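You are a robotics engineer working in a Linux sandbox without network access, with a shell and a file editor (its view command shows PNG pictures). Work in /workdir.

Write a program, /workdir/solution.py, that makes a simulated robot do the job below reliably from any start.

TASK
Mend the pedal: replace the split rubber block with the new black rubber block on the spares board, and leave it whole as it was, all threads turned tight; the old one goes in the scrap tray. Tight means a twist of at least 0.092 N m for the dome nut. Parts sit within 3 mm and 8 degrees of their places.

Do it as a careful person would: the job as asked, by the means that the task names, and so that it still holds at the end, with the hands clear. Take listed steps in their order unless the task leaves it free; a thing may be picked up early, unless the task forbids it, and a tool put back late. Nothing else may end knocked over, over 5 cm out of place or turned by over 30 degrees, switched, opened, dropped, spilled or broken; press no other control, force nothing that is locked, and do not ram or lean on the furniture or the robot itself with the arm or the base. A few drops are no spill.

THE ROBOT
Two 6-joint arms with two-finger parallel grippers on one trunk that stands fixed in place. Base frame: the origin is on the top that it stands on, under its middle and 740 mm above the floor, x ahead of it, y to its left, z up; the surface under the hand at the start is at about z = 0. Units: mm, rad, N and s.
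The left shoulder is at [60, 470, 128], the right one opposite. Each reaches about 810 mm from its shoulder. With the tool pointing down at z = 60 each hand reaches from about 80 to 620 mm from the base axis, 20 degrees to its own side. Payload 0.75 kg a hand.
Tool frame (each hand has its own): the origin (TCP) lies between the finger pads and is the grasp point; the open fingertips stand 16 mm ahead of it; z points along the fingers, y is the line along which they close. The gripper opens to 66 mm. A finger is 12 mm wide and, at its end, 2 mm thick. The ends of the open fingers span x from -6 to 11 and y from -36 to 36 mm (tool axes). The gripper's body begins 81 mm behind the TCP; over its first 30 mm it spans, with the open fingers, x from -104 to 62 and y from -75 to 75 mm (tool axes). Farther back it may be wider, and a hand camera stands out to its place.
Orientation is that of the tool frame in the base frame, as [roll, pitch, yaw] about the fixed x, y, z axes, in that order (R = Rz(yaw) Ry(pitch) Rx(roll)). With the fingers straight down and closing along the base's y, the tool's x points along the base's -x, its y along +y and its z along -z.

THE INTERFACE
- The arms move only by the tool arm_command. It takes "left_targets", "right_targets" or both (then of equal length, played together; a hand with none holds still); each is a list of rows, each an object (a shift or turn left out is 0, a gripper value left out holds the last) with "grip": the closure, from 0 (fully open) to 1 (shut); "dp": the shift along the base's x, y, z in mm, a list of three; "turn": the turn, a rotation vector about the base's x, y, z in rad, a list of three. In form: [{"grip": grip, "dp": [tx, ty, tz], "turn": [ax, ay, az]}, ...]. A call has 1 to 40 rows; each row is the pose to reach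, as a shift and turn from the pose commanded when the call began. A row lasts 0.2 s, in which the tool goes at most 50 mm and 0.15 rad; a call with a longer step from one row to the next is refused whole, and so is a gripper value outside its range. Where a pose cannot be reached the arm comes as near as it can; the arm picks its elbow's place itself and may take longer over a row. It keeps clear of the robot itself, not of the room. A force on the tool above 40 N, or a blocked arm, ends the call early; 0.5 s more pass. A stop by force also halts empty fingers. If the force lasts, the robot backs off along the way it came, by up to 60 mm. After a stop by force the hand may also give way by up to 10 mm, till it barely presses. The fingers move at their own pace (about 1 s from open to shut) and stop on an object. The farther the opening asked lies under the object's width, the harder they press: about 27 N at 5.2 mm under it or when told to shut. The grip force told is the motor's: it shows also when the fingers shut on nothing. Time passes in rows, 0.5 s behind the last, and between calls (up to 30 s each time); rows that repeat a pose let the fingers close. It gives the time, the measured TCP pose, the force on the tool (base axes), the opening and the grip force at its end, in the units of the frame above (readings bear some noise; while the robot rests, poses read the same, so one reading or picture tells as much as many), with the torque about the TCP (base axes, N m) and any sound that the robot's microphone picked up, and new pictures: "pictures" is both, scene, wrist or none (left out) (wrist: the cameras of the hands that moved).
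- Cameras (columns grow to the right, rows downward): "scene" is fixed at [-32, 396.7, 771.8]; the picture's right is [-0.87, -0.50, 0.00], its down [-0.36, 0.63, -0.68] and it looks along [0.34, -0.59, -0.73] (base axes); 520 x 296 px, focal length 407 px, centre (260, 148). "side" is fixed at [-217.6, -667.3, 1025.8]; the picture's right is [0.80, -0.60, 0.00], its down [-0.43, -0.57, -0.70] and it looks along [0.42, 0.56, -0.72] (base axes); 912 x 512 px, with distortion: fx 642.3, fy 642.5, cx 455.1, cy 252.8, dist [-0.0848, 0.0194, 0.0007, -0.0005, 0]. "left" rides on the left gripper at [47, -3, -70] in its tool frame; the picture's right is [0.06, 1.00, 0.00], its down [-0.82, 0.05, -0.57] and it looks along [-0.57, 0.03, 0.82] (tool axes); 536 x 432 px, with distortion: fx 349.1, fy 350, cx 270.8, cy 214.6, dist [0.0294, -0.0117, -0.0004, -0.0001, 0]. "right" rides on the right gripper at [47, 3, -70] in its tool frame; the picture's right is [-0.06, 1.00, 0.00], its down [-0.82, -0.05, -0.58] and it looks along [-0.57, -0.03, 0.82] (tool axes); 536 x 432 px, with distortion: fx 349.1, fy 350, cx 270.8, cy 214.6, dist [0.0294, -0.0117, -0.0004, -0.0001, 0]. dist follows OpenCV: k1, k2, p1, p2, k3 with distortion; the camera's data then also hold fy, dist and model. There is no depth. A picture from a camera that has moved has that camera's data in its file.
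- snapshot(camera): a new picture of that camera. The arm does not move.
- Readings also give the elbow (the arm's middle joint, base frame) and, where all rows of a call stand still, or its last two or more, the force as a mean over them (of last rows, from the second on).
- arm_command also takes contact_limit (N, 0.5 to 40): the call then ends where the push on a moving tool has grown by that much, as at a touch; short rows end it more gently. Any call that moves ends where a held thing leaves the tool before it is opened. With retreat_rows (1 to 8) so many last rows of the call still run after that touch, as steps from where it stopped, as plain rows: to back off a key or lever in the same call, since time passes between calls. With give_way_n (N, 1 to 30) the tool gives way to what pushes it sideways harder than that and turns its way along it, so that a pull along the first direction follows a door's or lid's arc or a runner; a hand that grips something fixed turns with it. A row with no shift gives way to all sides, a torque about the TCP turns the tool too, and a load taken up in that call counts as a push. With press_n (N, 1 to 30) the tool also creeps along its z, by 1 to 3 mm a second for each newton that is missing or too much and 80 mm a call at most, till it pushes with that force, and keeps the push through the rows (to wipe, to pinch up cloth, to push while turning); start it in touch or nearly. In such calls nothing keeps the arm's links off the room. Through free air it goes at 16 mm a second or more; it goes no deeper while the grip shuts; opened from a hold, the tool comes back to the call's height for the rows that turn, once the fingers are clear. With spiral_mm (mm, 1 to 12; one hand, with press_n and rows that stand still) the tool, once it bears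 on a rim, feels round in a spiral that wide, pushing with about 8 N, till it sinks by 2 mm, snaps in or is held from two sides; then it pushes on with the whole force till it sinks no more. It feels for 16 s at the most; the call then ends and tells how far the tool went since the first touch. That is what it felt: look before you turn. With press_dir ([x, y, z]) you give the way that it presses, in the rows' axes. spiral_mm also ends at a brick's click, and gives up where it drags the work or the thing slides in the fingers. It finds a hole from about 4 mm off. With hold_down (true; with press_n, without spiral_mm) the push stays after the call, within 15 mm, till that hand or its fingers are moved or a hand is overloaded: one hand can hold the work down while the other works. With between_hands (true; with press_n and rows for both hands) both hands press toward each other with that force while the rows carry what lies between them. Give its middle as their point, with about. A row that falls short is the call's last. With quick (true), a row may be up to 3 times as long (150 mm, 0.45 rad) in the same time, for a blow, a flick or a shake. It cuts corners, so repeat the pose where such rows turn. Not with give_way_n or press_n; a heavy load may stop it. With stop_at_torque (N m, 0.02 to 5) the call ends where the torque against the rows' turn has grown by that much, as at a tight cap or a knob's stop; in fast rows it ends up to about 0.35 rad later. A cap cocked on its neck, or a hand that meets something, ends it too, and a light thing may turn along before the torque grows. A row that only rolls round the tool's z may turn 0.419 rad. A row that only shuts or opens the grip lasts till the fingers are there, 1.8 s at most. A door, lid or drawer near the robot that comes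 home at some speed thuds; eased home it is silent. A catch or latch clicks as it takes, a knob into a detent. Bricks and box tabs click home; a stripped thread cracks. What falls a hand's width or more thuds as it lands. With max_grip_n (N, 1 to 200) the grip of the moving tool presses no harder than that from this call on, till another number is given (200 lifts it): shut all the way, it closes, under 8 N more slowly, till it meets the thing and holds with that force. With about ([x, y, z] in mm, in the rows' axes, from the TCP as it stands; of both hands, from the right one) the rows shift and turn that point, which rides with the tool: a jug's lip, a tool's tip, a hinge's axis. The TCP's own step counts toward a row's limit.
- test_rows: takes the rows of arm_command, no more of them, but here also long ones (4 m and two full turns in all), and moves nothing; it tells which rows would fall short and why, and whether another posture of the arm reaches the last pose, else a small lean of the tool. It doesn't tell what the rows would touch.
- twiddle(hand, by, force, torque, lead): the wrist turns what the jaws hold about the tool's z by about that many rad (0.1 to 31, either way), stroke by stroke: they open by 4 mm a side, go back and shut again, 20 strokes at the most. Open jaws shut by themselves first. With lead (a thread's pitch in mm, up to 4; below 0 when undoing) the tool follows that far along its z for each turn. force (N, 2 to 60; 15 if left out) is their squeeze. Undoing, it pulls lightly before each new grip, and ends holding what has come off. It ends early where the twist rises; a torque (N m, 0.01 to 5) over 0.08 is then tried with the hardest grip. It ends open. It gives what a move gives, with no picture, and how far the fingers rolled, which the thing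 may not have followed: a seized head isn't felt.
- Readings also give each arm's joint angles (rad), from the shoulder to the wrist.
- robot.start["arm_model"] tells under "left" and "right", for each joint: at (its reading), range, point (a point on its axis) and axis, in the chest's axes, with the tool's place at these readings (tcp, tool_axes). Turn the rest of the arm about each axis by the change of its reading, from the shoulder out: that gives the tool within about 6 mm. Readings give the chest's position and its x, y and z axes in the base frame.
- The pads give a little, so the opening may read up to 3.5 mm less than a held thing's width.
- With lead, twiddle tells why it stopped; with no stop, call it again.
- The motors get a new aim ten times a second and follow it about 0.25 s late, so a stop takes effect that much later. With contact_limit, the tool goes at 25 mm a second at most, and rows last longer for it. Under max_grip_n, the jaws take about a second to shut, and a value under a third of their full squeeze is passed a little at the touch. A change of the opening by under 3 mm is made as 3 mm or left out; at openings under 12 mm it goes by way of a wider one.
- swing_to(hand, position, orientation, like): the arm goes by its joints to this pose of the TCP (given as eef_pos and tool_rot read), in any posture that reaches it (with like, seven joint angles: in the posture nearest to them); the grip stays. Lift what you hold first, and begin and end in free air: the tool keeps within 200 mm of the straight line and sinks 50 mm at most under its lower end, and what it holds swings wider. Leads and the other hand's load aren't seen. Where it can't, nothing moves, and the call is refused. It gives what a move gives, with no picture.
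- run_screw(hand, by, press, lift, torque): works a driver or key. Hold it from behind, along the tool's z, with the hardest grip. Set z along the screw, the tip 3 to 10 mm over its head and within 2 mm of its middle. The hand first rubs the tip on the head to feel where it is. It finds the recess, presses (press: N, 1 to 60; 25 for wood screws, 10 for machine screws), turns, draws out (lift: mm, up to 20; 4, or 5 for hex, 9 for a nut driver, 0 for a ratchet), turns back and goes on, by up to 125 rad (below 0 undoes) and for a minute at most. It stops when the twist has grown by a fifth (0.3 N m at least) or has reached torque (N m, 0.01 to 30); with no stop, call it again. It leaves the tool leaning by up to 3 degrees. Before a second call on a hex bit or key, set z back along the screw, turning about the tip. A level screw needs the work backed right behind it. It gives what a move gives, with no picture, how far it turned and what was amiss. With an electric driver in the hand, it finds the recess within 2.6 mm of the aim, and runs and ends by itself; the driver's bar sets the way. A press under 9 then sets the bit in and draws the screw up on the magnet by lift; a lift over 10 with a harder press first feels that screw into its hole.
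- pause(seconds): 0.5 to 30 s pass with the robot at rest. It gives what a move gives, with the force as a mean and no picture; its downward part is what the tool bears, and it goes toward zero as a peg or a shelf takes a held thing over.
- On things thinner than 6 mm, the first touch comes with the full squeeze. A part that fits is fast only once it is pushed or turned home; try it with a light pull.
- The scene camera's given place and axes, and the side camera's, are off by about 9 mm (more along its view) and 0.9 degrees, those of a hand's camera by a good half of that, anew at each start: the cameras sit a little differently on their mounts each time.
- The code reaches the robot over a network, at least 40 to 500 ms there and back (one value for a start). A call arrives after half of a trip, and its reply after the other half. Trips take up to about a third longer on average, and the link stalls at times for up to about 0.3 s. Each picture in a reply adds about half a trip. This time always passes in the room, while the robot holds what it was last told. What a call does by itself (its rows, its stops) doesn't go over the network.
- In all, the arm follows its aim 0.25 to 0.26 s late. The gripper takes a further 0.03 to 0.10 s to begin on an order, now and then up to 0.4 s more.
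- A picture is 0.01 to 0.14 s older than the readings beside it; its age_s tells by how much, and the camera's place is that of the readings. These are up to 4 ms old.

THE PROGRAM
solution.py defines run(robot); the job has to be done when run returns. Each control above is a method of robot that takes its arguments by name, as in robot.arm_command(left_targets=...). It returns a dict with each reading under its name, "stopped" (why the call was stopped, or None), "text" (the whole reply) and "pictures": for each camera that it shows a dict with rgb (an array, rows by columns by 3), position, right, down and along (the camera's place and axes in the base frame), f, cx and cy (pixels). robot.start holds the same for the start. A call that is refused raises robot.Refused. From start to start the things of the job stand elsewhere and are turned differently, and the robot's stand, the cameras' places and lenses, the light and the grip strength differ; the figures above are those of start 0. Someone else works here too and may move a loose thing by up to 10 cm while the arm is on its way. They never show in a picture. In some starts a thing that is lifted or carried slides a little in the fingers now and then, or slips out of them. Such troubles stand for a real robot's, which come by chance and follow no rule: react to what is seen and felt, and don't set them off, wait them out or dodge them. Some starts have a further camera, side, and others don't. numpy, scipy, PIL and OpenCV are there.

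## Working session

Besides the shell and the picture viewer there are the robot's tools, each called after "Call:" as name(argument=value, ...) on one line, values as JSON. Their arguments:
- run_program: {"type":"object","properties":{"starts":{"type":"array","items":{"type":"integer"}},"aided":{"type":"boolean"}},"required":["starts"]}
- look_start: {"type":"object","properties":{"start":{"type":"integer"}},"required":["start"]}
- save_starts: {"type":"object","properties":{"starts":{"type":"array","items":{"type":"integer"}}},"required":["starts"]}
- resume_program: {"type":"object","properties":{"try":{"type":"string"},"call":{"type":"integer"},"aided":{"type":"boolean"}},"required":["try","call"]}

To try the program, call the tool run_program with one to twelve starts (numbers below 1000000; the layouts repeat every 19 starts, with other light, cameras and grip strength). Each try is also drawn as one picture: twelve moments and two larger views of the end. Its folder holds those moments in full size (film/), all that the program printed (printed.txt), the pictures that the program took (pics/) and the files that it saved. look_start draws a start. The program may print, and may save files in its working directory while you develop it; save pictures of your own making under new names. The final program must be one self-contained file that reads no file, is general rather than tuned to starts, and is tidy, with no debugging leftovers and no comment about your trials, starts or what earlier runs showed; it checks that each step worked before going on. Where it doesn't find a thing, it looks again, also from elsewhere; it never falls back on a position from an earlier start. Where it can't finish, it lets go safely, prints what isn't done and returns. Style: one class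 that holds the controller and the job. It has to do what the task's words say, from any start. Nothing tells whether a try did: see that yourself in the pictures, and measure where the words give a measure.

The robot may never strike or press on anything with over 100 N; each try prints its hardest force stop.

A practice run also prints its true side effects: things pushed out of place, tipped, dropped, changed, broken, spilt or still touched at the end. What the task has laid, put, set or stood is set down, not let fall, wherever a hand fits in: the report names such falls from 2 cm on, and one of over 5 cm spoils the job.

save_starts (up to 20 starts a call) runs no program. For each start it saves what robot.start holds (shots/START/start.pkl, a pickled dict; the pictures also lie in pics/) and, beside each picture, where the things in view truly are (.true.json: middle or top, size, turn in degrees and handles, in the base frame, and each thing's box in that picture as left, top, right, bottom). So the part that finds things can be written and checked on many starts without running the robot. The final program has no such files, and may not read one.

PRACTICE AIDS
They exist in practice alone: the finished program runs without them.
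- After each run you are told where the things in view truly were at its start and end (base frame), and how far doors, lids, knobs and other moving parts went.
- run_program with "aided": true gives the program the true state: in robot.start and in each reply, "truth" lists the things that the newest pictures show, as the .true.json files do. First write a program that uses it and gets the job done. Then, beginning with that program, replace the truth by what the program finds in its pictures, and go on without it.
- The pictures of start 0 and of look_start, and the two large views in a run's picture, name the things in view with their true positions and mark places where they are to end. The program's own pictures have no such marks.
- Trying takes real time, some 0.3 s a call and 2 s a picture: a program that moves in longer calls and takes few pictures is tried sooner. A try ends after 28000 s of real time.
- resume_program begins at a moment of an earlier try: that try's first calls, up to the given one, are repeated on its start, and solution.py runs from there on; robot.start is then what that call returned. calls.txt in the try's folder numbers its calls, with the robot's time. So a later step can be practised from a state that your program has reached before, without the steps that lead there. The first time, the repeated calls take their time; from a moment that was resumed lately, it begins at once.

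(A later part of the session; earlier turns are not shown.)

```bash
cd /workdir/my; sed -n 1,420p job.py
```

```text
from core import *

# ---------------------------------------------------------------- the job

USUAL_ERRORS = np.array([.03, .02, .02, .04, .03, .03, 4, 4, 4, .008, .008, .008])
SIGHT = np.array([-.4, 0, .917])
HEX, PITCH = PI / 3, 1.
TIGHT = .15  # N m as read at the wrist: the 0.092 that is asked for, plus the reading's noise and friction

# How a part is held, in its own frame: the fingers close along y, on a width of `across`, and their tips
# pass the point at height `pinch` by `depth`. Its foot lies at height `foot`; `twins` turn it into itself.
NUT_HOLD = Record(across=12, opening=22, pinch=6., depth=3., foot=0.,
                  twins=[spun(Z, k * HEX) for k in range(6)])
PLATE_HOLD = Record(across=29, opening=44, pinch=6.5, depth=3.5, foot=0., twins=[flat(), spun(Z, PI)])
BLOCK_HOLD = Record(across=24, opening=40, pinch=18., depth=10., foot=-33.,
                    twins=[spun(Z, k * PI / 2) @ spun(X, end) for k in range(4) for end in (0, PI)])

# The ways in which things may rest on a level top.
NUT_RESTS = [flat(), spun(Z, HEX / 2)] + [flat(z=6.5) @ spun(Y, end) @ flat(z=-7) for end in (PI / 2, -PI / 2)]
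BLOCK_RESTS = [flat(z=33), flat(z=12) @ spun(Y, PI / 2)]


def sighting(view, found, shift, angle):
    """A fit as a measurement in its camera's frame, no surer than that shift and angle."""
    spread = inv(found.info + np.eye(6) * 1e-4) + np.diag([shift ** 2] * 3 + [angle ** 2] * 3)
    return Record(view=view, back=inv(found.pose) @ view.camera, weight=np.linalg.cholesky(inv(spread)).T)


class PedalJob:
    def __init__(self, robot):
        self.robot, self.reading = robot, robot.start
        self.arms = []
        for name, side in (('left', 1), ('right', -1)):
            arm = Record(name=name, side=side, shoulder=np.array([60., 470 * side, 128]),
                         offsets=np.zeros(6), play=np.zeros(6), load=None, finger_fits=[])
            read = self.motors(arm)[1]
            arm.aim = self.motors(arm)[0]
            arm.mount = arm.stated_mount = inv(read) @ make_view(robot.start['pictures'][name]).camera
            self.arms.append(arm)
        self.views, self.pedal_fits, self.pedal = [], [], flat()
        self.things = []
        self.holder = self.add('holder', HOLDER + SPINDLE + ROD_PAIR, flat())
        self.plate = self.add('end plate', PLATE, flat(z=PLATE_SEAT), PLATE_HOLD)
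        self.nuts = [self.add(name, NUT, flat(x, 0, NUT_SEAT, PI / 2), NUT_HOLD, NUT_RESTS)
                     for name, x in (('first dome nut', RODS), ('second dome nut', -RODS))]
        self.old, self.kept = (self.add(name, SPLIT_BLOCK, flat(x, z=BLOCK_SEAT), BLOCK_HOLD, BLOCK_RESTS)
                               for name, x in (('split block', RODS), ('sound block', -RODS)))
        self.new = self.add('new block', BLOCK, None, BLOCK_HOLD, BLOCK_RESTS)
        self.new.seat = self.old.seat
        for nut in self.nuts:
            nut.seat = flat(nut.pose[0, 3], z=NUT_FREE)
        self.tray = self.add('scrap tray', TRAY)
        self.leaflet, self.board = self.add('leaflet', LEAFLET), self.add('spares board', BOARD)
        self.pedal_found, self.free, self.tries = False, None, 0

    def note(self, *words):
        pass

    # ------------------------------------------------------------ what is where

    def add(self, name, shape, seat=None, hold=None, rests=(flat(),)):
        """A thing is `on` the 'table', the 'pedal' or an arm, which its pose is relative to, or not yet found.

        seat: its pose on the pedal, if it begins there. It isn't `sure` when it has to be looked for.
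        """
        self.things.append(Record(name=name, shape=shape, hold=hold, rests=rests, seat=seat, pose=seat,
                                  on=None if seat is None else 'pedal', sure=seat is not None))
        return self.things[-1]

    def holder_of(self, thing):
        return next((arm for arm in self.arms if arm.load is thing), None)

    def where(self, thing):
        if thing.on == 'arm':
            return self.tool(self.holder_of(thing)) @ thing.pose
        return self.pedal @ thing.pose if thing.on == 'pedal' else thing.pose

    def pedal_shape(self, *without):
        return [s for t in self.things if t.on == 'pedal' and not any(t is w for w in without)
                for s in placed(t.pose, t.shape)]

    def scene(self, *without):
        places = ('table', 'pedal') if self.pedal_found else ('table',)
        return POLE + [s for t in self.things if t.on in places and not any(t is w for w in without)
                       for s in placed(self.where(t), t.shape)]

    def hand(self, arm, width=None):
        """The hand with what it holds, in the tool's frame."""
        load = placed(arm.load.pose, arm.load.shape) if arm.load else []
        return fingers(self.width(arm) if width is None else width) + HAND_BODY + load

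    # ------------------------------------------------------------ readings

    def motors(self, arm):
        """The joint angles and the tool's pose as the motors read them."""
        R = Rotation.from_euler('xyz', self.reading[arm.name + '_tool_rot']).as_matrix()
        return (np.delete(self.reading[arm.name + '_joint angles'], 2) * MIRROR[arm.name],
                frame(self.reading[arm.name + '_eef_pos'], R))

    def tool(self, arm, motors=None, offsets=None):
        """Where the tool truly is, as far as the calibration tells."""
        q, read = motors or self.motors(arm)
        offsets = arm.offsets if offsets is None else offsets
        return forward(arm.shoulder, q + offsets) @ inv(forward(arm.shoulder, q)) @ read

    def joints(self, arm):
        q = self.motors(arm)[0] + arm.offsets
        exact = backward(arm.shoulder, self.tool(arm), q[5])
        return q if exact is None else exact

    def width(self, arm):
        return self.reading[arm.name + '_width']

    def look(self, arm):
        view = make_view(self.robot.snapshot(camera=arm.name)['pictures'][arm.name])
        view.arm, view.motors, view.width = arm, self.motors(arm), self.width(arm)
        view.camera = self.tool(arm) @ arm.mount
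        return view

    def fingers_in(self, view):
        return placed(view.camera @ inv(view.arm.mount), fingers(view.width))

    # ------------------------------------------------------------ motion

    def reset(self, arm, q):
        """Swings to a posture, after which the commanded pose is known exactly."""
        T = forward(arm.shoulder, q)
        self.reading = self.robot.swing_to(
            hand=arm.name, position=T[:3, 3].tolist(), like=np.insert(q * MIRROR[arm.name], 2, 0).tolist(),
            orientation=Rotation.from_matrix(T[:3, :3]).as_euler('xyz').tolist())
        arm.aim, arm.play = q, np.zeros(6)

    def follow(self, arm, path, width=None, **options):
        """Plays joint angles row by row, taking up the dead band of each joint that turns back.

        Tells whether it got to the end; a stop that wasn't asked for is an error.
        """
        q, aim, play, aims = self.joints(arm), arm.aim, arm.play, []
        for goal in path:
            pushed = np.clip(play + (goal - q) / .002, -1, 1) * (np.abs(goal - q) > 1e-7)
            aim = np.clip(aim + goal - q + DEAD_BAND * (pushed - play), LOWEST - (0, 0, .06, 0, 0, 0), HIGHEST)
            q, play = goal, pushed
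            aims.append(aim)
        arm.play = play
        grip = {} if width is None else {'grip': 1 - width / 66}
        for first in range(0, len(aims), 40):
            start = forward(arm.shoulder, arm.aim)
            steps = [gap(forward(arm.shoulder, aim), start) for aim in aims[first:first + 40]]
            rows = [dict(dp=step[:3].tolist(), turn=step[3:].tolist(), **grip) for step in steps]
            self.reading = self.robot.arm_command(**{arm.name + '_targets': rows}, **options)
            arm.aim = aims[first + len(steps) - 1]
            stopped = self.reading['stopped']
            if stopped and 'the measured one' in stopped:
                arm.aim, arm.play = self.motors(arm)[0], np.zeros(6)
            if stopped and not (options and 'torque' in stopped):
                raise RuntimeError(f'the {arm.name} arm was stopped: {stopped}')
            if stopped:
                return False
            if 'out of reach' in self.reading['text']:
                raise RuntimeError(f'the {arm.name} arm fell short')
        return True

    def swing(self, arm, q, goal):
        """Rows from one posture to another, joint by joint."""
        poses = [forward(arm.shoulder, step) for step in np.linspace(q, goal, 5)]
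        speed = 4 * np.max([norm(gap(A, B).reshape(2, 3), axis=1) for A, B in zip(poses, poses[1:])], axis=0)
        return list(np.linspace(q, goal, int(max(speed[0] / 22, speed[1] / .1)) + 2)[1:])

    def line(self, arm, q, pose, step=20.):
        """Rows that take the tool straight from a posture to a pose."""
        start, path = forward(arm.shoulder, q), [q]
        far = norm(gap(pose, start).reshape(2, 3), axis=1)
        for share in np.linspace(0, 1, int(max(far[0] / step, far[1] / .08)) + 2)[1:]:
            path.append(reach_for(arm.shoulder, between(start, pose, share), path[-1][5]))
            if path[-1] is None:
                raise RuntimeError(f'a place is out of the {arm.name} arm\'s reach')
        return path[1:]

    def posture(self, arm, pose, lean=0.):
        """The joint angles for a pose, if the arm gets there without leaning by more than that."""
        q = reach_for(arm.shoulder, pose, most=lean)
        return q if q is not None and self.allowed(arm, q, .05) else None

    def allowed(self, arm, q, margin=0.):
        return (LOWEST + margin < q - arm.offsets).all() and (q - arm.offsets < HIGHEST - margin).all()

    def room(self, arm, path, *without, width=None):
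        """The least distance of the hand from the table and the things on it, over some postures."""
        hand, scene = self.hand(arm, width), self.scene(*without) + TABLE
        return min(apart(placed(forward(arm.shoulder, q), hand), scene) for q in path)

    def route(self, arm, goal):
        """The lowest way to a posture that keeps clear of everything, or None."""
        def raised(q, level):
            T = forward(arm.shoulder, q)
            return self.line(arm, q, flat(z=level - T[2, 3]) @ T) if level > T[2, 3] else [q]

        q, best = self.joints(arm), (8, None)
        for detour, level in itertools.product((False, True), range(130, 350, 30)):
            up, down = raised(q, level), raised(goal, level)[::-1] + [goal]
            stops = [up[-1]] + [np.r_[self.home(arm)[:5], roll] for roll in (q[5], goal[5]) if detour] + down[:1]
            across = [row for a, b in zip(stops, stops[1:]) for row in self.swing(arm, a, b)]
            room = min(25, self.room(arm, up[-1:] + across))
            if room > best[0] + 1 and all(self.allowed(arm, row) for row in up[1:] + down):
                best = room, up + up[-1:] + across + down
            if best[0] >= 24:
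                break
        return best[1]

    def travel(self, arm, goal, width=None):
        path = self.route(arm, goal)
        if path is None:
            raise RuntimeError(f'the {arm.name} hand has no free way')
        self.follow(arm, path, width)

    def go(self, arm, pose, width=None, step=20., near=.8, tries=4):
        """Goes straight to a pose, and makes up for falling short."""
        for _ in range(tries):
            path = self.line(arm, self.joints(arm), pose, step)
            self.follow(arm, path, width)
            off = gap(forward(arm.shoulder, path[-1]), self.tool(arm))
            self.note('go', off * (1, 1, 1, 57, 57, 57), 'lag', ((arm.aim - self.motors(arm)[0]) * 1e3).round())
            if norm(off[:3]) < near and norm(off[3:]) < near / 60:
                break

    def roll(self, q, to, step=.4):
        """Rows that only turn the last joint."""
        return list(np.linspace(q, np.r_[q[:5], to], int(abs(to - q[5]) / step) + 2))

    def grip(self, arm, width, **options):
        self.follow(arm, [self.joints(arm)], width, **options)

    def home(self, arm):
        return backward(arm.shoulder, pointing_down((290, 400 * arm.side, 300), -.3 * arm.side))

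    def viewpoints(self, arm, target, distances, room=25):
        """Postures in which the hand's camera has a point in view, ahead of the fingers."""
        for yaw, lean, tilt, distance in itertools.product(np.arange(-PI, PI, PI / 6), (.45, .2, -.1, -.4, -.7),
                                                           (0, -.3, .3), distances):
            R = (pointing_down(target, yaw, lean) @ spun(X, tilt))[:3, :3]
            q = self.posture(arm, frame(target - R @ (arm.mount[:3, 3] + distance * SIGHT), R))
            if q is not None and self.room(arm, [q]) > room:
                yield q

    # ------------------------------------------------------------ calibration

    def fit_fingers(self, view):
        """Finds the fingers in a picture, which tells how the camera sits on its hand."""
        arm, shape = view.arm, fingers(view.width, FINGER_END)
        expected, spread = view.camera @ inv(arm.stated_mount), (5, 5, 7, .01, .01, .01)
        starts = [view.camera @ inv(arm.mount)]
        if not arm.finger_fits:
            starts += [expected @ flat(x, y, z) for x in (-5, 5) for y in (-5, 5) for z in (-7, 7)]
        best = max((fit(view, shape, T, spread, reaches=(24, 12, 6, 3, 3), expected=expected) for T in starts),
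                   key=lambda f: f.score)
        if best.score > .65:
            arm.finger_fits.append(sighting(view, best, .15, .001))
            self.calibrate()

    def calibrate(self):
        """Joint offsets and camera mounts that best explain all fits of the fingers and the pedal."""
        def unpack(x):
            return {arm.name: (part[:6], arm.stated_mount @ twist(part[6:]))
                    for arm, part in zip(self.arms, x[:24].reshape(2, 12))}

        def misfits(x):
            errors, pedal = unpack(x), flat(x[24], x[25], 0, x[26])
            rows = [x[:24] / np.tile(USUAL_ERRORS, 2)]
            for arm in self.arms:
                tool = inv(errors[arm.name][1])
                rows += [s.weight @ untwist(s.back @ tool) for s in arm.finger_fits]
            for s in self.pedal_fits:
                offsets, mount = errors[s.view.arm.name]
                camera = self.tool(s.view.arm, s.view.motors, offsets) @ mount
                rows.append(s.weight @ untwist(s.back @ inv(camera) @ pedal))
            return np.concatenate(rows)

        start = [np.r_[arm.offsets, untwist(inv(arm.stated_mount) @ arm.mount)] for arm in self.arms]
        start = np.r_[start[0], start[1], self.pedal[:2, 3], yaw_of(self.pedal)]
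        scale = np.r_[USUAL_ERRORS, USUAL_ERRORS, 10, 10, .03]
        result = least_squares(lambda step: misfits(start + step * scale), np.zeros(27), loss='soft_l1',
                               f_scale=2., max_nfev=25, ftol=1e-4)
        x = start + result.x * scale
        for arm in self.arms:
            arm.offsets, arm.mount = unpack(x)[arm.name]
        self.pedal = flat(x[24], x[25], 0, x[26])
        for view in self.views:
            view.camera = self.tool(view.arm, view.motors) @ view.arm.mount
        return norm(result.fun[len(result.fun) - 6 * len(self.pedal_fits):].reshape(-1, 6), axis=1)

    def fit_pedal(self, view):
        """The pedal's pose as one picture shows it, or None."""
        shape, cover = self.pedal_shape(), self.fingers_in(view)
        starts = [self.pedal] + [m.pose @ spun(Z, PI * (m.pose[:3, 0] @ self.pedal[:3, 0] < 0))
                                 for m in match(view, shape, [flat()], cover)[:2]]
        fits = [fit(view, shape, T, (30, 30, 20, .06, .06, .15), cover, (20, 12, 6, 3, 3)) for T in starts]
        masks = patches(view, 'blue', cover)
        fits = [f for f in fits if f.score > .45 and slide(view, masks, shape, f.pose, 0).overlap > .55]
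        return max(fits, key=lambda f: f.score, default=None)

    def learn_arm(self, arm):
        """Looks at the pedal from many sides, and so learns the arm's errors."""
        choice = sorted(self.viewpoints(arm, carry(self.pedal, (0, 0, 80)), (210, 265, 320), 40),
                        key=lambda q: forward(arm.shoulder, q)[2, 2])
        choice = np.array(choice[:max(25, sum(forward(arm.shoulder, q)[2, 2] < -.87 for q in choice))])
        weights, chosen, misfits = (1, 1, 1, 1.5, 1.5, .4), [], None
        far = -norm((choice - self.joints(arm)) * weights, axis=1)
        for _ in range(8):
            chosen.append(choice[np.argmax(far)])
            far = np.min([norm((choice - q) * weights, axis=1) for q in chosen], axis=0)
        for q in chosen[:1] + sorted(chosen[1:], key=lambda q: q[5]):
            if self.route(arm, q) is None:
                continue
            self.travel(arm, q)
            view = self.look(arm)
            self.views.append(view)
            found = self.fit_pedal(view)
            self.note('cal', arm.name, found and (round(found.score, 2), gap(found.pose, self.pedal) * (1, 1, 1, 57, 57, 57)))
            if found:
                self.pedal_fits.append(sighting(view, found, .35, .002))
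                misfits = self.calibrate()
        self.travel(arm, self.home(arm))
        self.note('misfits', misfits, arm.offsets * 1e3)
        if sum(s.view.arm is arm for s in self.pedal_fits) < 3 or np.percentile(misfits, 80) > 10:
            raise RuntimeError(f'the {arm.name} hand\'s pictures of the pedal do not agree')

    # ------------------------------------------------------------ finding things

    def survey(self):
        """Pictures of the table from above."""
        views = []
        for arm in self.arms:
            self.use(arm)
            self.travel(arm, self.home(arm))
            for bearing, radius, width in ((.6, 270, 22), (.95, 300, 66), (1.4, 280, 66), (1.15, 430, 66)):
                yaw = -arm.side * bearing
                pose = pointing_down(arm.shoulder + turn(Z * yaw) @ (radius, 0, 180), yaw, .2)
                goal = reach_for(arm.shoulder, pose)
                self.follow(arm, self.swing(arm, self.joints(arm), goal) + [goal] * 2, None if arm.load else width)
                views.append(self.look(arm))
        return views

    def candidates(self, views, shape, rests, *without):
        """Where a thing may be, going by all these pictures; the likeliest first."""
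        scene = self.scene(*without)
        found = [m for view in views for m in match(view, shape, rests, self.fingers_in(view) + scene)]
        ranked = []
        while found:
            spots = np.array([m.pose[:2, 3] for m in found])
            near = norm(spots[:, None] - spots, axis=2) < 55
            worth = np.array([m.overlap ** 2 * min(m.share, .8) for m in found])
            group = near[np.argmax(near @ worth)]
            ranked.append(found[np.argmax(worth * group)].pose)
            found = [m for m, taken in zip(found, group) if not taken]
        return ranked

    def map_table(self):
        """Finds the leaflet, the board and the free parts of the table."""
        plan = table_plan(self.views, [self.fingers_in(view) + self.scene(self.leaflet, self.board)
                                       for view in self.views])
        for thing, pose in ((self.leaflet, leaflet_on(plan)), (self.board, board_on(plan))):
            thing.pose, thing.on = pose, None if pose is None else 'table'
        self.free = cv2.distanceTransform(np.pad((plan.wood > .7) & (plan.edges < .4), 1).view(np.uint8),
                                          cv2.DIST_L2, 5)[1:-1, 1:-1] * CELL

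    def locate_pedal(self, views):
        found = self.candidates(views, self.pedal_shape(), [flat()], *self.things)
        if not found:
            raise RuntimeError('the pedal is not to be seen')
        self.pedal = found[0] @ spun(Z, PI * (found[0][:3, 0] @ self.pedal[:3, 0] < 0))
        self.pedal_found = True

    def get_ready(self):
        self.views, self.pedal_fits = [], []
        for arm in self.arms:
            self.reset(arm, self.home(arm))
        self.views = self.survey()
        for view in sorted(self.views, key=lambda view: -view.width):
            self.fit_fingers(view)
        self.locate_pedal(self.views)
        self.map_table()
        for arm in self.arms:
            self.use(arm)
            self.learn_arm(arm)
        self.map_table()
        self.find_split_block()
        self.holder.sure = True

    def see_pedal(self, view, *without):
        """Follows the pedal in a picture from near by."""
        cover = self.fingers_in(view) + self.load_in(view)
        found = fit(view, self.pedal_shape(*without), self.pedal, (8, 8, 2, .01, .01, .04), cover, (12, 6, 3, 3),
                    flat(*self.pedal[:2, 3], 0, yaw_of(self.pedal)))
        self.note('pedal', round(found.score, 2), int(found.length), gap(found.pose @ flat(z=125), self.pedal @ flat(z=125)) * (1, 1, 1, 57, 57, 57))
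        if found.score < .33:
            raise RuntimeError('the pedal is not where it was')
        self.pedal = found.pose

    def load_in(self, view):
        load = view.arm.load
        return placed(view.camera @ inv(view.arm.mount) @ load.pose, load.shape) if load else []

    def find_split_block(self):
        """Turns the pedal's frame so that its x points to the paler, perished block."""
        paler = []
        for view in self.views:
            light = np.log(view.rgb.mean(2) + 8)
            ends = [light[painted(view, placed(self.where(block), [solid(box(12, 12, -25, 15))]))
                          & ~painted(view, self.fingers_in(view) + self.scene(block, self.holder))]
                    for block in (self.old, self.kept)]
            if min(map(len, ends)) > 60:
                paler.append(np.median(ends[0]) - np.median(ends[1]))
        self.note('paler', np.array(paler))
        if not paler or abs(np.median(paler)) < .2:
            raise RuntimeError('neither block looks split')
        if np.median(paler) < 0:
            self.pedal = self.pedal @ spun(Z, PI)
        self.kept.shape = BLOCK

    def support(self, point, thing):
```

```bash
cd /workdir/my; sed -n 420,700p job.py
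```

```text
    def support(self, point, thing):
        """The height of the top that a thing at this point stands on."""
        for below, height in ((self.holder, 35), (self.tray, 4), (self.board, 12)):
            if below.on and below is not thing and thing is not self.tray:
                if (placed(self.where(below), below.shape)[0].planes @ np.r_[point[:2], 3, 1] < 0).all():
                    return height
        return 0

    def track(self, view, thing):
        """Follows a thing in a picture from near by, and tells whether it is there."""
        there = self.where(thing)
        level = frame(there[:3, 3])
        spread = (1, 1, 4, .02, .02, .15) if thing.on == 'pedal' else (8, 8, 1, .005, .005, .15)
        hand = self.fingers_in(view) + self.load_in(view)
        found = fit(view, placed(inv(level) @ there, thing.shape), level, spread,
                    hand + self.scene(thing, self.board), (8, 4, 3) if thing.on == 'pedal' else (20, 12, 6, 3, 3))
        there = found.pose @ inv(level) @ there
        fill = filled(view, placed(there, thing.shape), hand)
        self.note('track', thing.name, round(found.score, 2), int(found.length), round(fill, 2), gap(found.pose, level) * (1, 1, 1, 57, 57, 57))
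        if found.score < .25 or fill < (.12 if thing.shape is NUT else .4):
            return False
        thing.pose = inv(self.pedal) @ there if thing.on == 'pedal' else there
        return True

    def see(self, view, thing):
        if thing.on == 'pedal':
            self.see_pedal(view)
        elif not self.track(view, thing):
            raise RuntimeError(f'the {thing.name} is not where it was')

    def look_at(self, point, distances, which=0):
        """A picture of a point from one of the handiest viewpoints of the nearer free hand."""
        for arm in sorted(self.arms, key=lambda arm: (arm.load is not None, norm(point - arm.shoulder))):
            choice = sorted(self.viewpoints(arm, point, distances, 30),
                            key=lambda q: 8 * forward(arm.shoulder, q)[2, 2] + .3 * abs(q[5]))
            if choice:
                self.use(arm)
                self.travel(arm, choice[which % len(choice)], None if arm.load else 66)
                return self.look(arm)
        raise RuntimeError('no hand gets a view')

    def find_pedal(self):
        for which in range(3):
            if which == 2:
                self.locate_pedal(self.survey())
            found = self.fit_pedal(self.look_at(carry(self.pedal, Z * 80), (265, 320), 5 * which))
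            if found:
                self.pedal, self.holder.sure = flat(*found.pose[:2, 3], 0, yaw_of(found.pose)), True
                return
        raise RuntimeError('the pedal is not to be seen')

    def inspect(self, thing, point):
        """Looks closely for a thing round a point of the table, and tells whether it is there."""
        view, before = self.look_at(point, (190, 240), self.tries), (thing.on, thing.pose)
        cover = self.fingers_in(view) + self.load_in(view) + self.scene(thing, self.board)
        for m in match(view, thing.shape, thing.rests, cover)[:3]:
            ray = view.camera[:3, 3] - m.pose[:3, 3]
            raised = [(height, frame(ray / ray[2] * height) @ m.pose) for height in (35, 12, 4, 0)]
            thing.pose = next((T for height, T in raised if self.support(T[:3, 3], thing) == height), m.pose)
            thing.on = 'table'
            self.note('match', round(m.overlap, 2), round(m.share, 2), thing.pose[:3, 3], m.pose[2, 2])
            if norm(thing.pose[:2, 3] - point[:2]) < 130 and self.track(view, thing):
                return True
        thing.on, thing.pose = before
        return False

    def guesses(self, thing):
        """Points round which a thing may be: where it was last, then where new pictures suggest."""
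        if thing.on:
            yield np.r_[self.where(thing)[:2, 3], thing.rests[0][2, 3]]
        for fresh in (False, True)[bool(thing.on):]:
            views = self.survey() if fresh else self.views
            for pose in self.candidates(views, thing.shape, thing.rests, thing, self.board)[:3]:
                yield pose[:3, 3]

    def find(self, thing):
        """Makes sure where the pedal is, and a thing: on its rod or anywhere on the table."""
        if not self.holder.sure:
            self.find_pedal()
        if not thing.sure and thing.on == 'pedal':
            view = self.look_at(self.where(thing)[:3, 3], (150, 190), self.tries)
            self.see_pedal(view, thing)
            thing.sure = self.track(view, thing)
        thing.sure = thing.sure or any(self.inspect(thing, point) for point in self.guesses(thing))
        if not thing.sure:
            raise RuntimeError(f'the {thing.name} is not to be seen')

    # ------------------------------------------------------------ holding things

    def take(self, arm, thing):
        """Notes that a thing is now square between the fingers."""
        T = inv(self.tool(arm)) @ self.where(thing)
        face = T[:3, np.argmax(np.abs(T[1, :3]))]
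        R = turn(np.cross(face * np.sign(face[1]), Y))
        thing.pose, thing.on, arm.load = frame(T[:3, 3] * (1, 0, 1), R @ T[:3, :3]), 'arm', thing

    def leave(self, arm):
        """Notes that the held thing is now on its rod, if it is over it, or else on the table."""
        thing, T = arm.load, self.where(arm.load)
        thing.pose, thing.on, arm.load = T, 'table', None
        T = inv(self.pedal) @ T
        if norm(gap(T, thing.seat)[:2]) < 6:
            thing.pose, thing.on = flat(*thing.seat[:3, 3], yaw_of(T)), 'pedal'

    def holds(self, arm, thing):
        return -3.6 < self.width(arm) - thing.hold.across < 2.5

    def see_load(self, view):
        """Measures how the held thing lies between the fingers."""
        thing, pinch = view.arm.load, flat(z=TIP - 4)
        if not self.holds(view.arm, thing):
            raise RuntimeError(f'the {thing.name} has slipped out')
        there, inside = view.camera @ inv(view.arm.mount) @ pinch, inv(pinch) @ thing.pose
        spread = (2, .3, 2, .005, .02 if thing.shape is NUT else .06, .01)
        found = fit(view, placed(inside, thing.shape), there, spread, self.fingers_in(view), (12, 6, 3, 3))
        self.note('load', round(found.score, 2), int(found.length), untwist(inv(there) @ found.pose) * (1, 1, 1, 57, 57, 57))
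        thing.pose = pinch @ inv(there) @ found.pose @ inside

    def strain(self, arm, thing, pose, lift, on_rod):
        """How awkward it is for an arm to hold a thing at a pose and to rise from it; infinite if it cannot."""
        give = .12 if thing.shape is NUT else .01 if on_rod else .05
        postures = [self.posture(arm, flat(z=z) @ pose, give) for z in (0, lift)]
        if any(q is None for q in postures):
            return np.inf
        return 5 * (1 + pose[2, 2]) + sum(.002 * q[5] ** 2 + max(0, .9 - q[2]) ** 2 for q in postures)

    def clear(self, pose, thing, margin=9.):
        """Whether the open hand has room round a thing at that pose."""
        scene = self.scene(thing) + TABLE
        return (apart(placed(pose, HAND_BODY), scene) > margin
                and apart(placed(pose, fingers(thing.hold.opening)), scene) > 1.5)

    def best_goal(self, arm, thing, held, place):
        """The strain and the pose of the easiest of a place's goals for a thing held like that; or None."""
        base = self.where(place.base) if place.base else flat()
        tools = base @ np.array(place.goals) @ inv(held)
        least = place.costs + 5 * (1 + tools[:, 2, 2])
        best = np.inf, None
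        for k in np.argsort(least):
            if least[k] < best[0] - .02 and -tools[k, 2, 2] > np.cos(place.steepest + .1):
                strain = place.costs[k] + self.strain(arm, thing, tools[k], place.entry + 12, place.entry > 0)
                if strain < best[0] and self.clear(tools[k], thing, 9 if place.base else 18):
                    best = strain, place.goals[k]
        return None if best[1] is None else best

    def lift_for(self, thing):
        return ROD_TOP + 12 - thing.pose[2, 3] - thing.hold.foot if thing.on == 'pedal' else 25

    def best_grasp(self, thing, place):
        """The arm, the twin of the thing and the tool's pose on it that best take it to a place; or None."""
        hold, there, choices = thing.hold, self.where(thing), []
        leans = (0, .2, .4, .6, .75) if abs(there[2, 2]) > .7 else (.87, .95, 1.05, 1.3, PI / 2, 1.85)
        for arm, lean, sign, depth in itertools.product(self.arms, leans, (1, -1), (hold.depth, hold.depth / 3)):
            grasp = pointing_down(Z * hold.pinch, 0, lean * sign) @ flat(z=depth - TIP)
            for twin in hold.twins if lean or sign > 0 else ():
                tool = there @ twin @ grasp
                if tool[2, 2] < -.7 and abs(tool[2, 1]) < .3:
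                    strain = self.strain(arm, thing, tool, self.lift_for(thing), thing.on == 'pedal')
                    choices.append((strain + 1 - depth / hold.depth, arm, twin, grasp))
        best, goals = (np.inf, None), {}
        for strain, arm, twin, grasp in sorted(choices, key=lambda choice: choice[0]):
            if strain < best[0] - .05 and self.clear(there @ twin @ grasp, thing):
                key = arm.name, grasp.tobytes()
                goals[key] = goal = goals[key] if key in goals else self.best_goal(arm, thing, inv(grasp), place)
                if goal and strain + goal[0] < best[0]:
                    best = strain + goal[0], (arm, twin, grasp)
        return best[1]

    def use(self, arm):
        """Gets the other arm out of the way."""
        for other in self.arms:
            if other is not arm and norm(self.joints(other) - self.home(other)) > .2:
                self.travel(other, self.home(other))

    def come_to(self, arm, thing, target):
        """Brings the open fingers round a thing, looking on the way. target() is the tool's pose there."""
        self.use(arm)
        self.travel(arm, reach_for(arm.shoulder, target() @ flat(z=-50)), thing.hold.opening)
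        for back in (50, 25):
            self.go(arm, target() @ flat(z=-back), near=2, tries=2)
            self.see(self.look(arm), thing)
        self.go(arm, target(), step=8)

    def close_on(self, arm, thing):
        self.grip(arm, 0)
        if not self.holds(arm, thing):
            thing.sure = False
            raise RuntimeError(f'the fingers missed the {thing.name}')

    def rise(self, arm, by, step=6.):
        self.follow(arm, self.line(arm, self.joints(arm), flat(z=by) @ self.tool(arm), step))

    def pick(self, arm, thing, grasp):
        self.come_to(arm, thing, lambda: self.where(thing) @ grasp)
        self.see(self.look(arm), thing)
        self.close_on(arm, thing)
        lift = self.lift_for(thing)
        self.take(arm, thing)
        self.rise(arm, lift)

    def hover(self, arm, place, goal):
        """Brings the held thing just over its goal, looking on the way. Gives the goal in the base frame."""
        def there():
            return self.where(place.base) @ goal if place.base else goal

        def tool(height):
            return flat(z=place.entry + height) @ there() @ inv(arm.load.pose)

        self.use(arm)
        self.travel(arm, reach_for(arm.shoulder, tool(22)))
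        for height, near in ((22, 2), (5, .7), (5, .7), (5, .7)):
            self.go(arm, tool(height), near=near, step=8)
            view = self.look(arm)
            self.see_load(view)
            if place.base:
                self.see(view, place.base)
            off = gap(self.tool(arm), tool(5))
            self.note('hover', off * (1, 1, 1, 57, 57, 57))
            if norm(off[:2]) < (.8 if place.entry else 4) and height == 5:
                break
        return there()

    def lower(self, arm, pose, step=2.):
        """Lowers the held thing toward a pose, and tells by how much it stays above."""
        self.follow(arm, self.line(arm, self.joints(arm), pose @ inv(arm.load.pose), step))
        off = gap(self.where(arm.load), pose)
        self.note('lower', off * (1, 1, 1, 57, 57, 57), self.reading[arm.name + '_wrist_force'])
        return off[2]

    def thread(self, arm, goal, entry):
        """Gets the held thing onto the end of its rod, feeling round for the hole if it stays on the rim."""
        target = flat(z=entry - 7) @ goal
        if self.lower(arm, target) > 4.5:
            q, tool = self.joints(arm), self.tool(arm)
            circles = [radius * turn(Z * angle)[:, 0] for radius in (1.2, 2.4) for angle in np.arange(11) * PI / 5]
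            self.follow(arm, [reach_for(arm.shoulder, frame(step) @ tool, q[5]) for step in circles + [0 * X] * 2])
            self.note('felt', gap(self.where(arm.load), target) * (1, 1, 1, 57, 57, 57), self.reading[arm.name + '_wrist_force'])
            if gap(self.where(arm.load), target)[2] > 5.3:
                raise RuntimeError(f'the {arm.load.name} does not go onto its rod')
        if entry > 7:
            self.lower(arm, flat(z=4) @ goal, 5)

    def withdraw(self, arm):
        self.follow(arm, self.line(arm, self.joints(arm), self.tool(arm) @ flat(z=-35), 8))

    def put(self, arm, place, goal):
        thing = arm.load
        goal = self.hover(arm, place, goal)
        if place.entry:
            self.thread(arm, goal, place.entry)
        if not 0 < place.entry <= 7 and self.lower(arm, flat(z=-3) @ goal) > 8:
            self.free[norm(CELLS - goal[:3, 3] * (1, 1, 0), axis=2) < 40] = 0
            raise RuntimeError(f'something is in the {thing.name}\'s way')
        self.leave(arm)
        self.grip(arm, thing.hold.opening)
        self.withdraw(arm)
        view, thing.sure = self.look(arm), False
        if thing.on == 'pedal':
            self.see_pedal(view, thing)
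        thing.sure = self.track(view, thing)
        if not thing.sure:
            raise RuntimeError(f'the {thing.name} is not where it was put')

    def bring(self, thing, place):
        """Takes a thing to a place, by way of the table if one grasp won't do."""
        for _ in range(4):
            self.find(thing)
            if place.base:
                self.find(place.base)
            if thing.on != 'arm':
                choice = self.best_grasp(thing, place) or self.best_grasp(thing, self.free_place(thing, place))
                if choice is None:
                    break
                arm, twin, grasp = choice
                thing.pose = thing.pose @ twin
                self.note('grasp', thing.name, arm.name, rotvec((grasp @ spun(Y, PI))[:3, :3]), grasp[:3, 3])
                self.pick(arm, thing, grasp)
            arm = self.holder_of(thing)
            goal = self.best_goal(arm, thing, thing.pose, place)
            if goal:
                return self.put(arm, place, goal[1])
```

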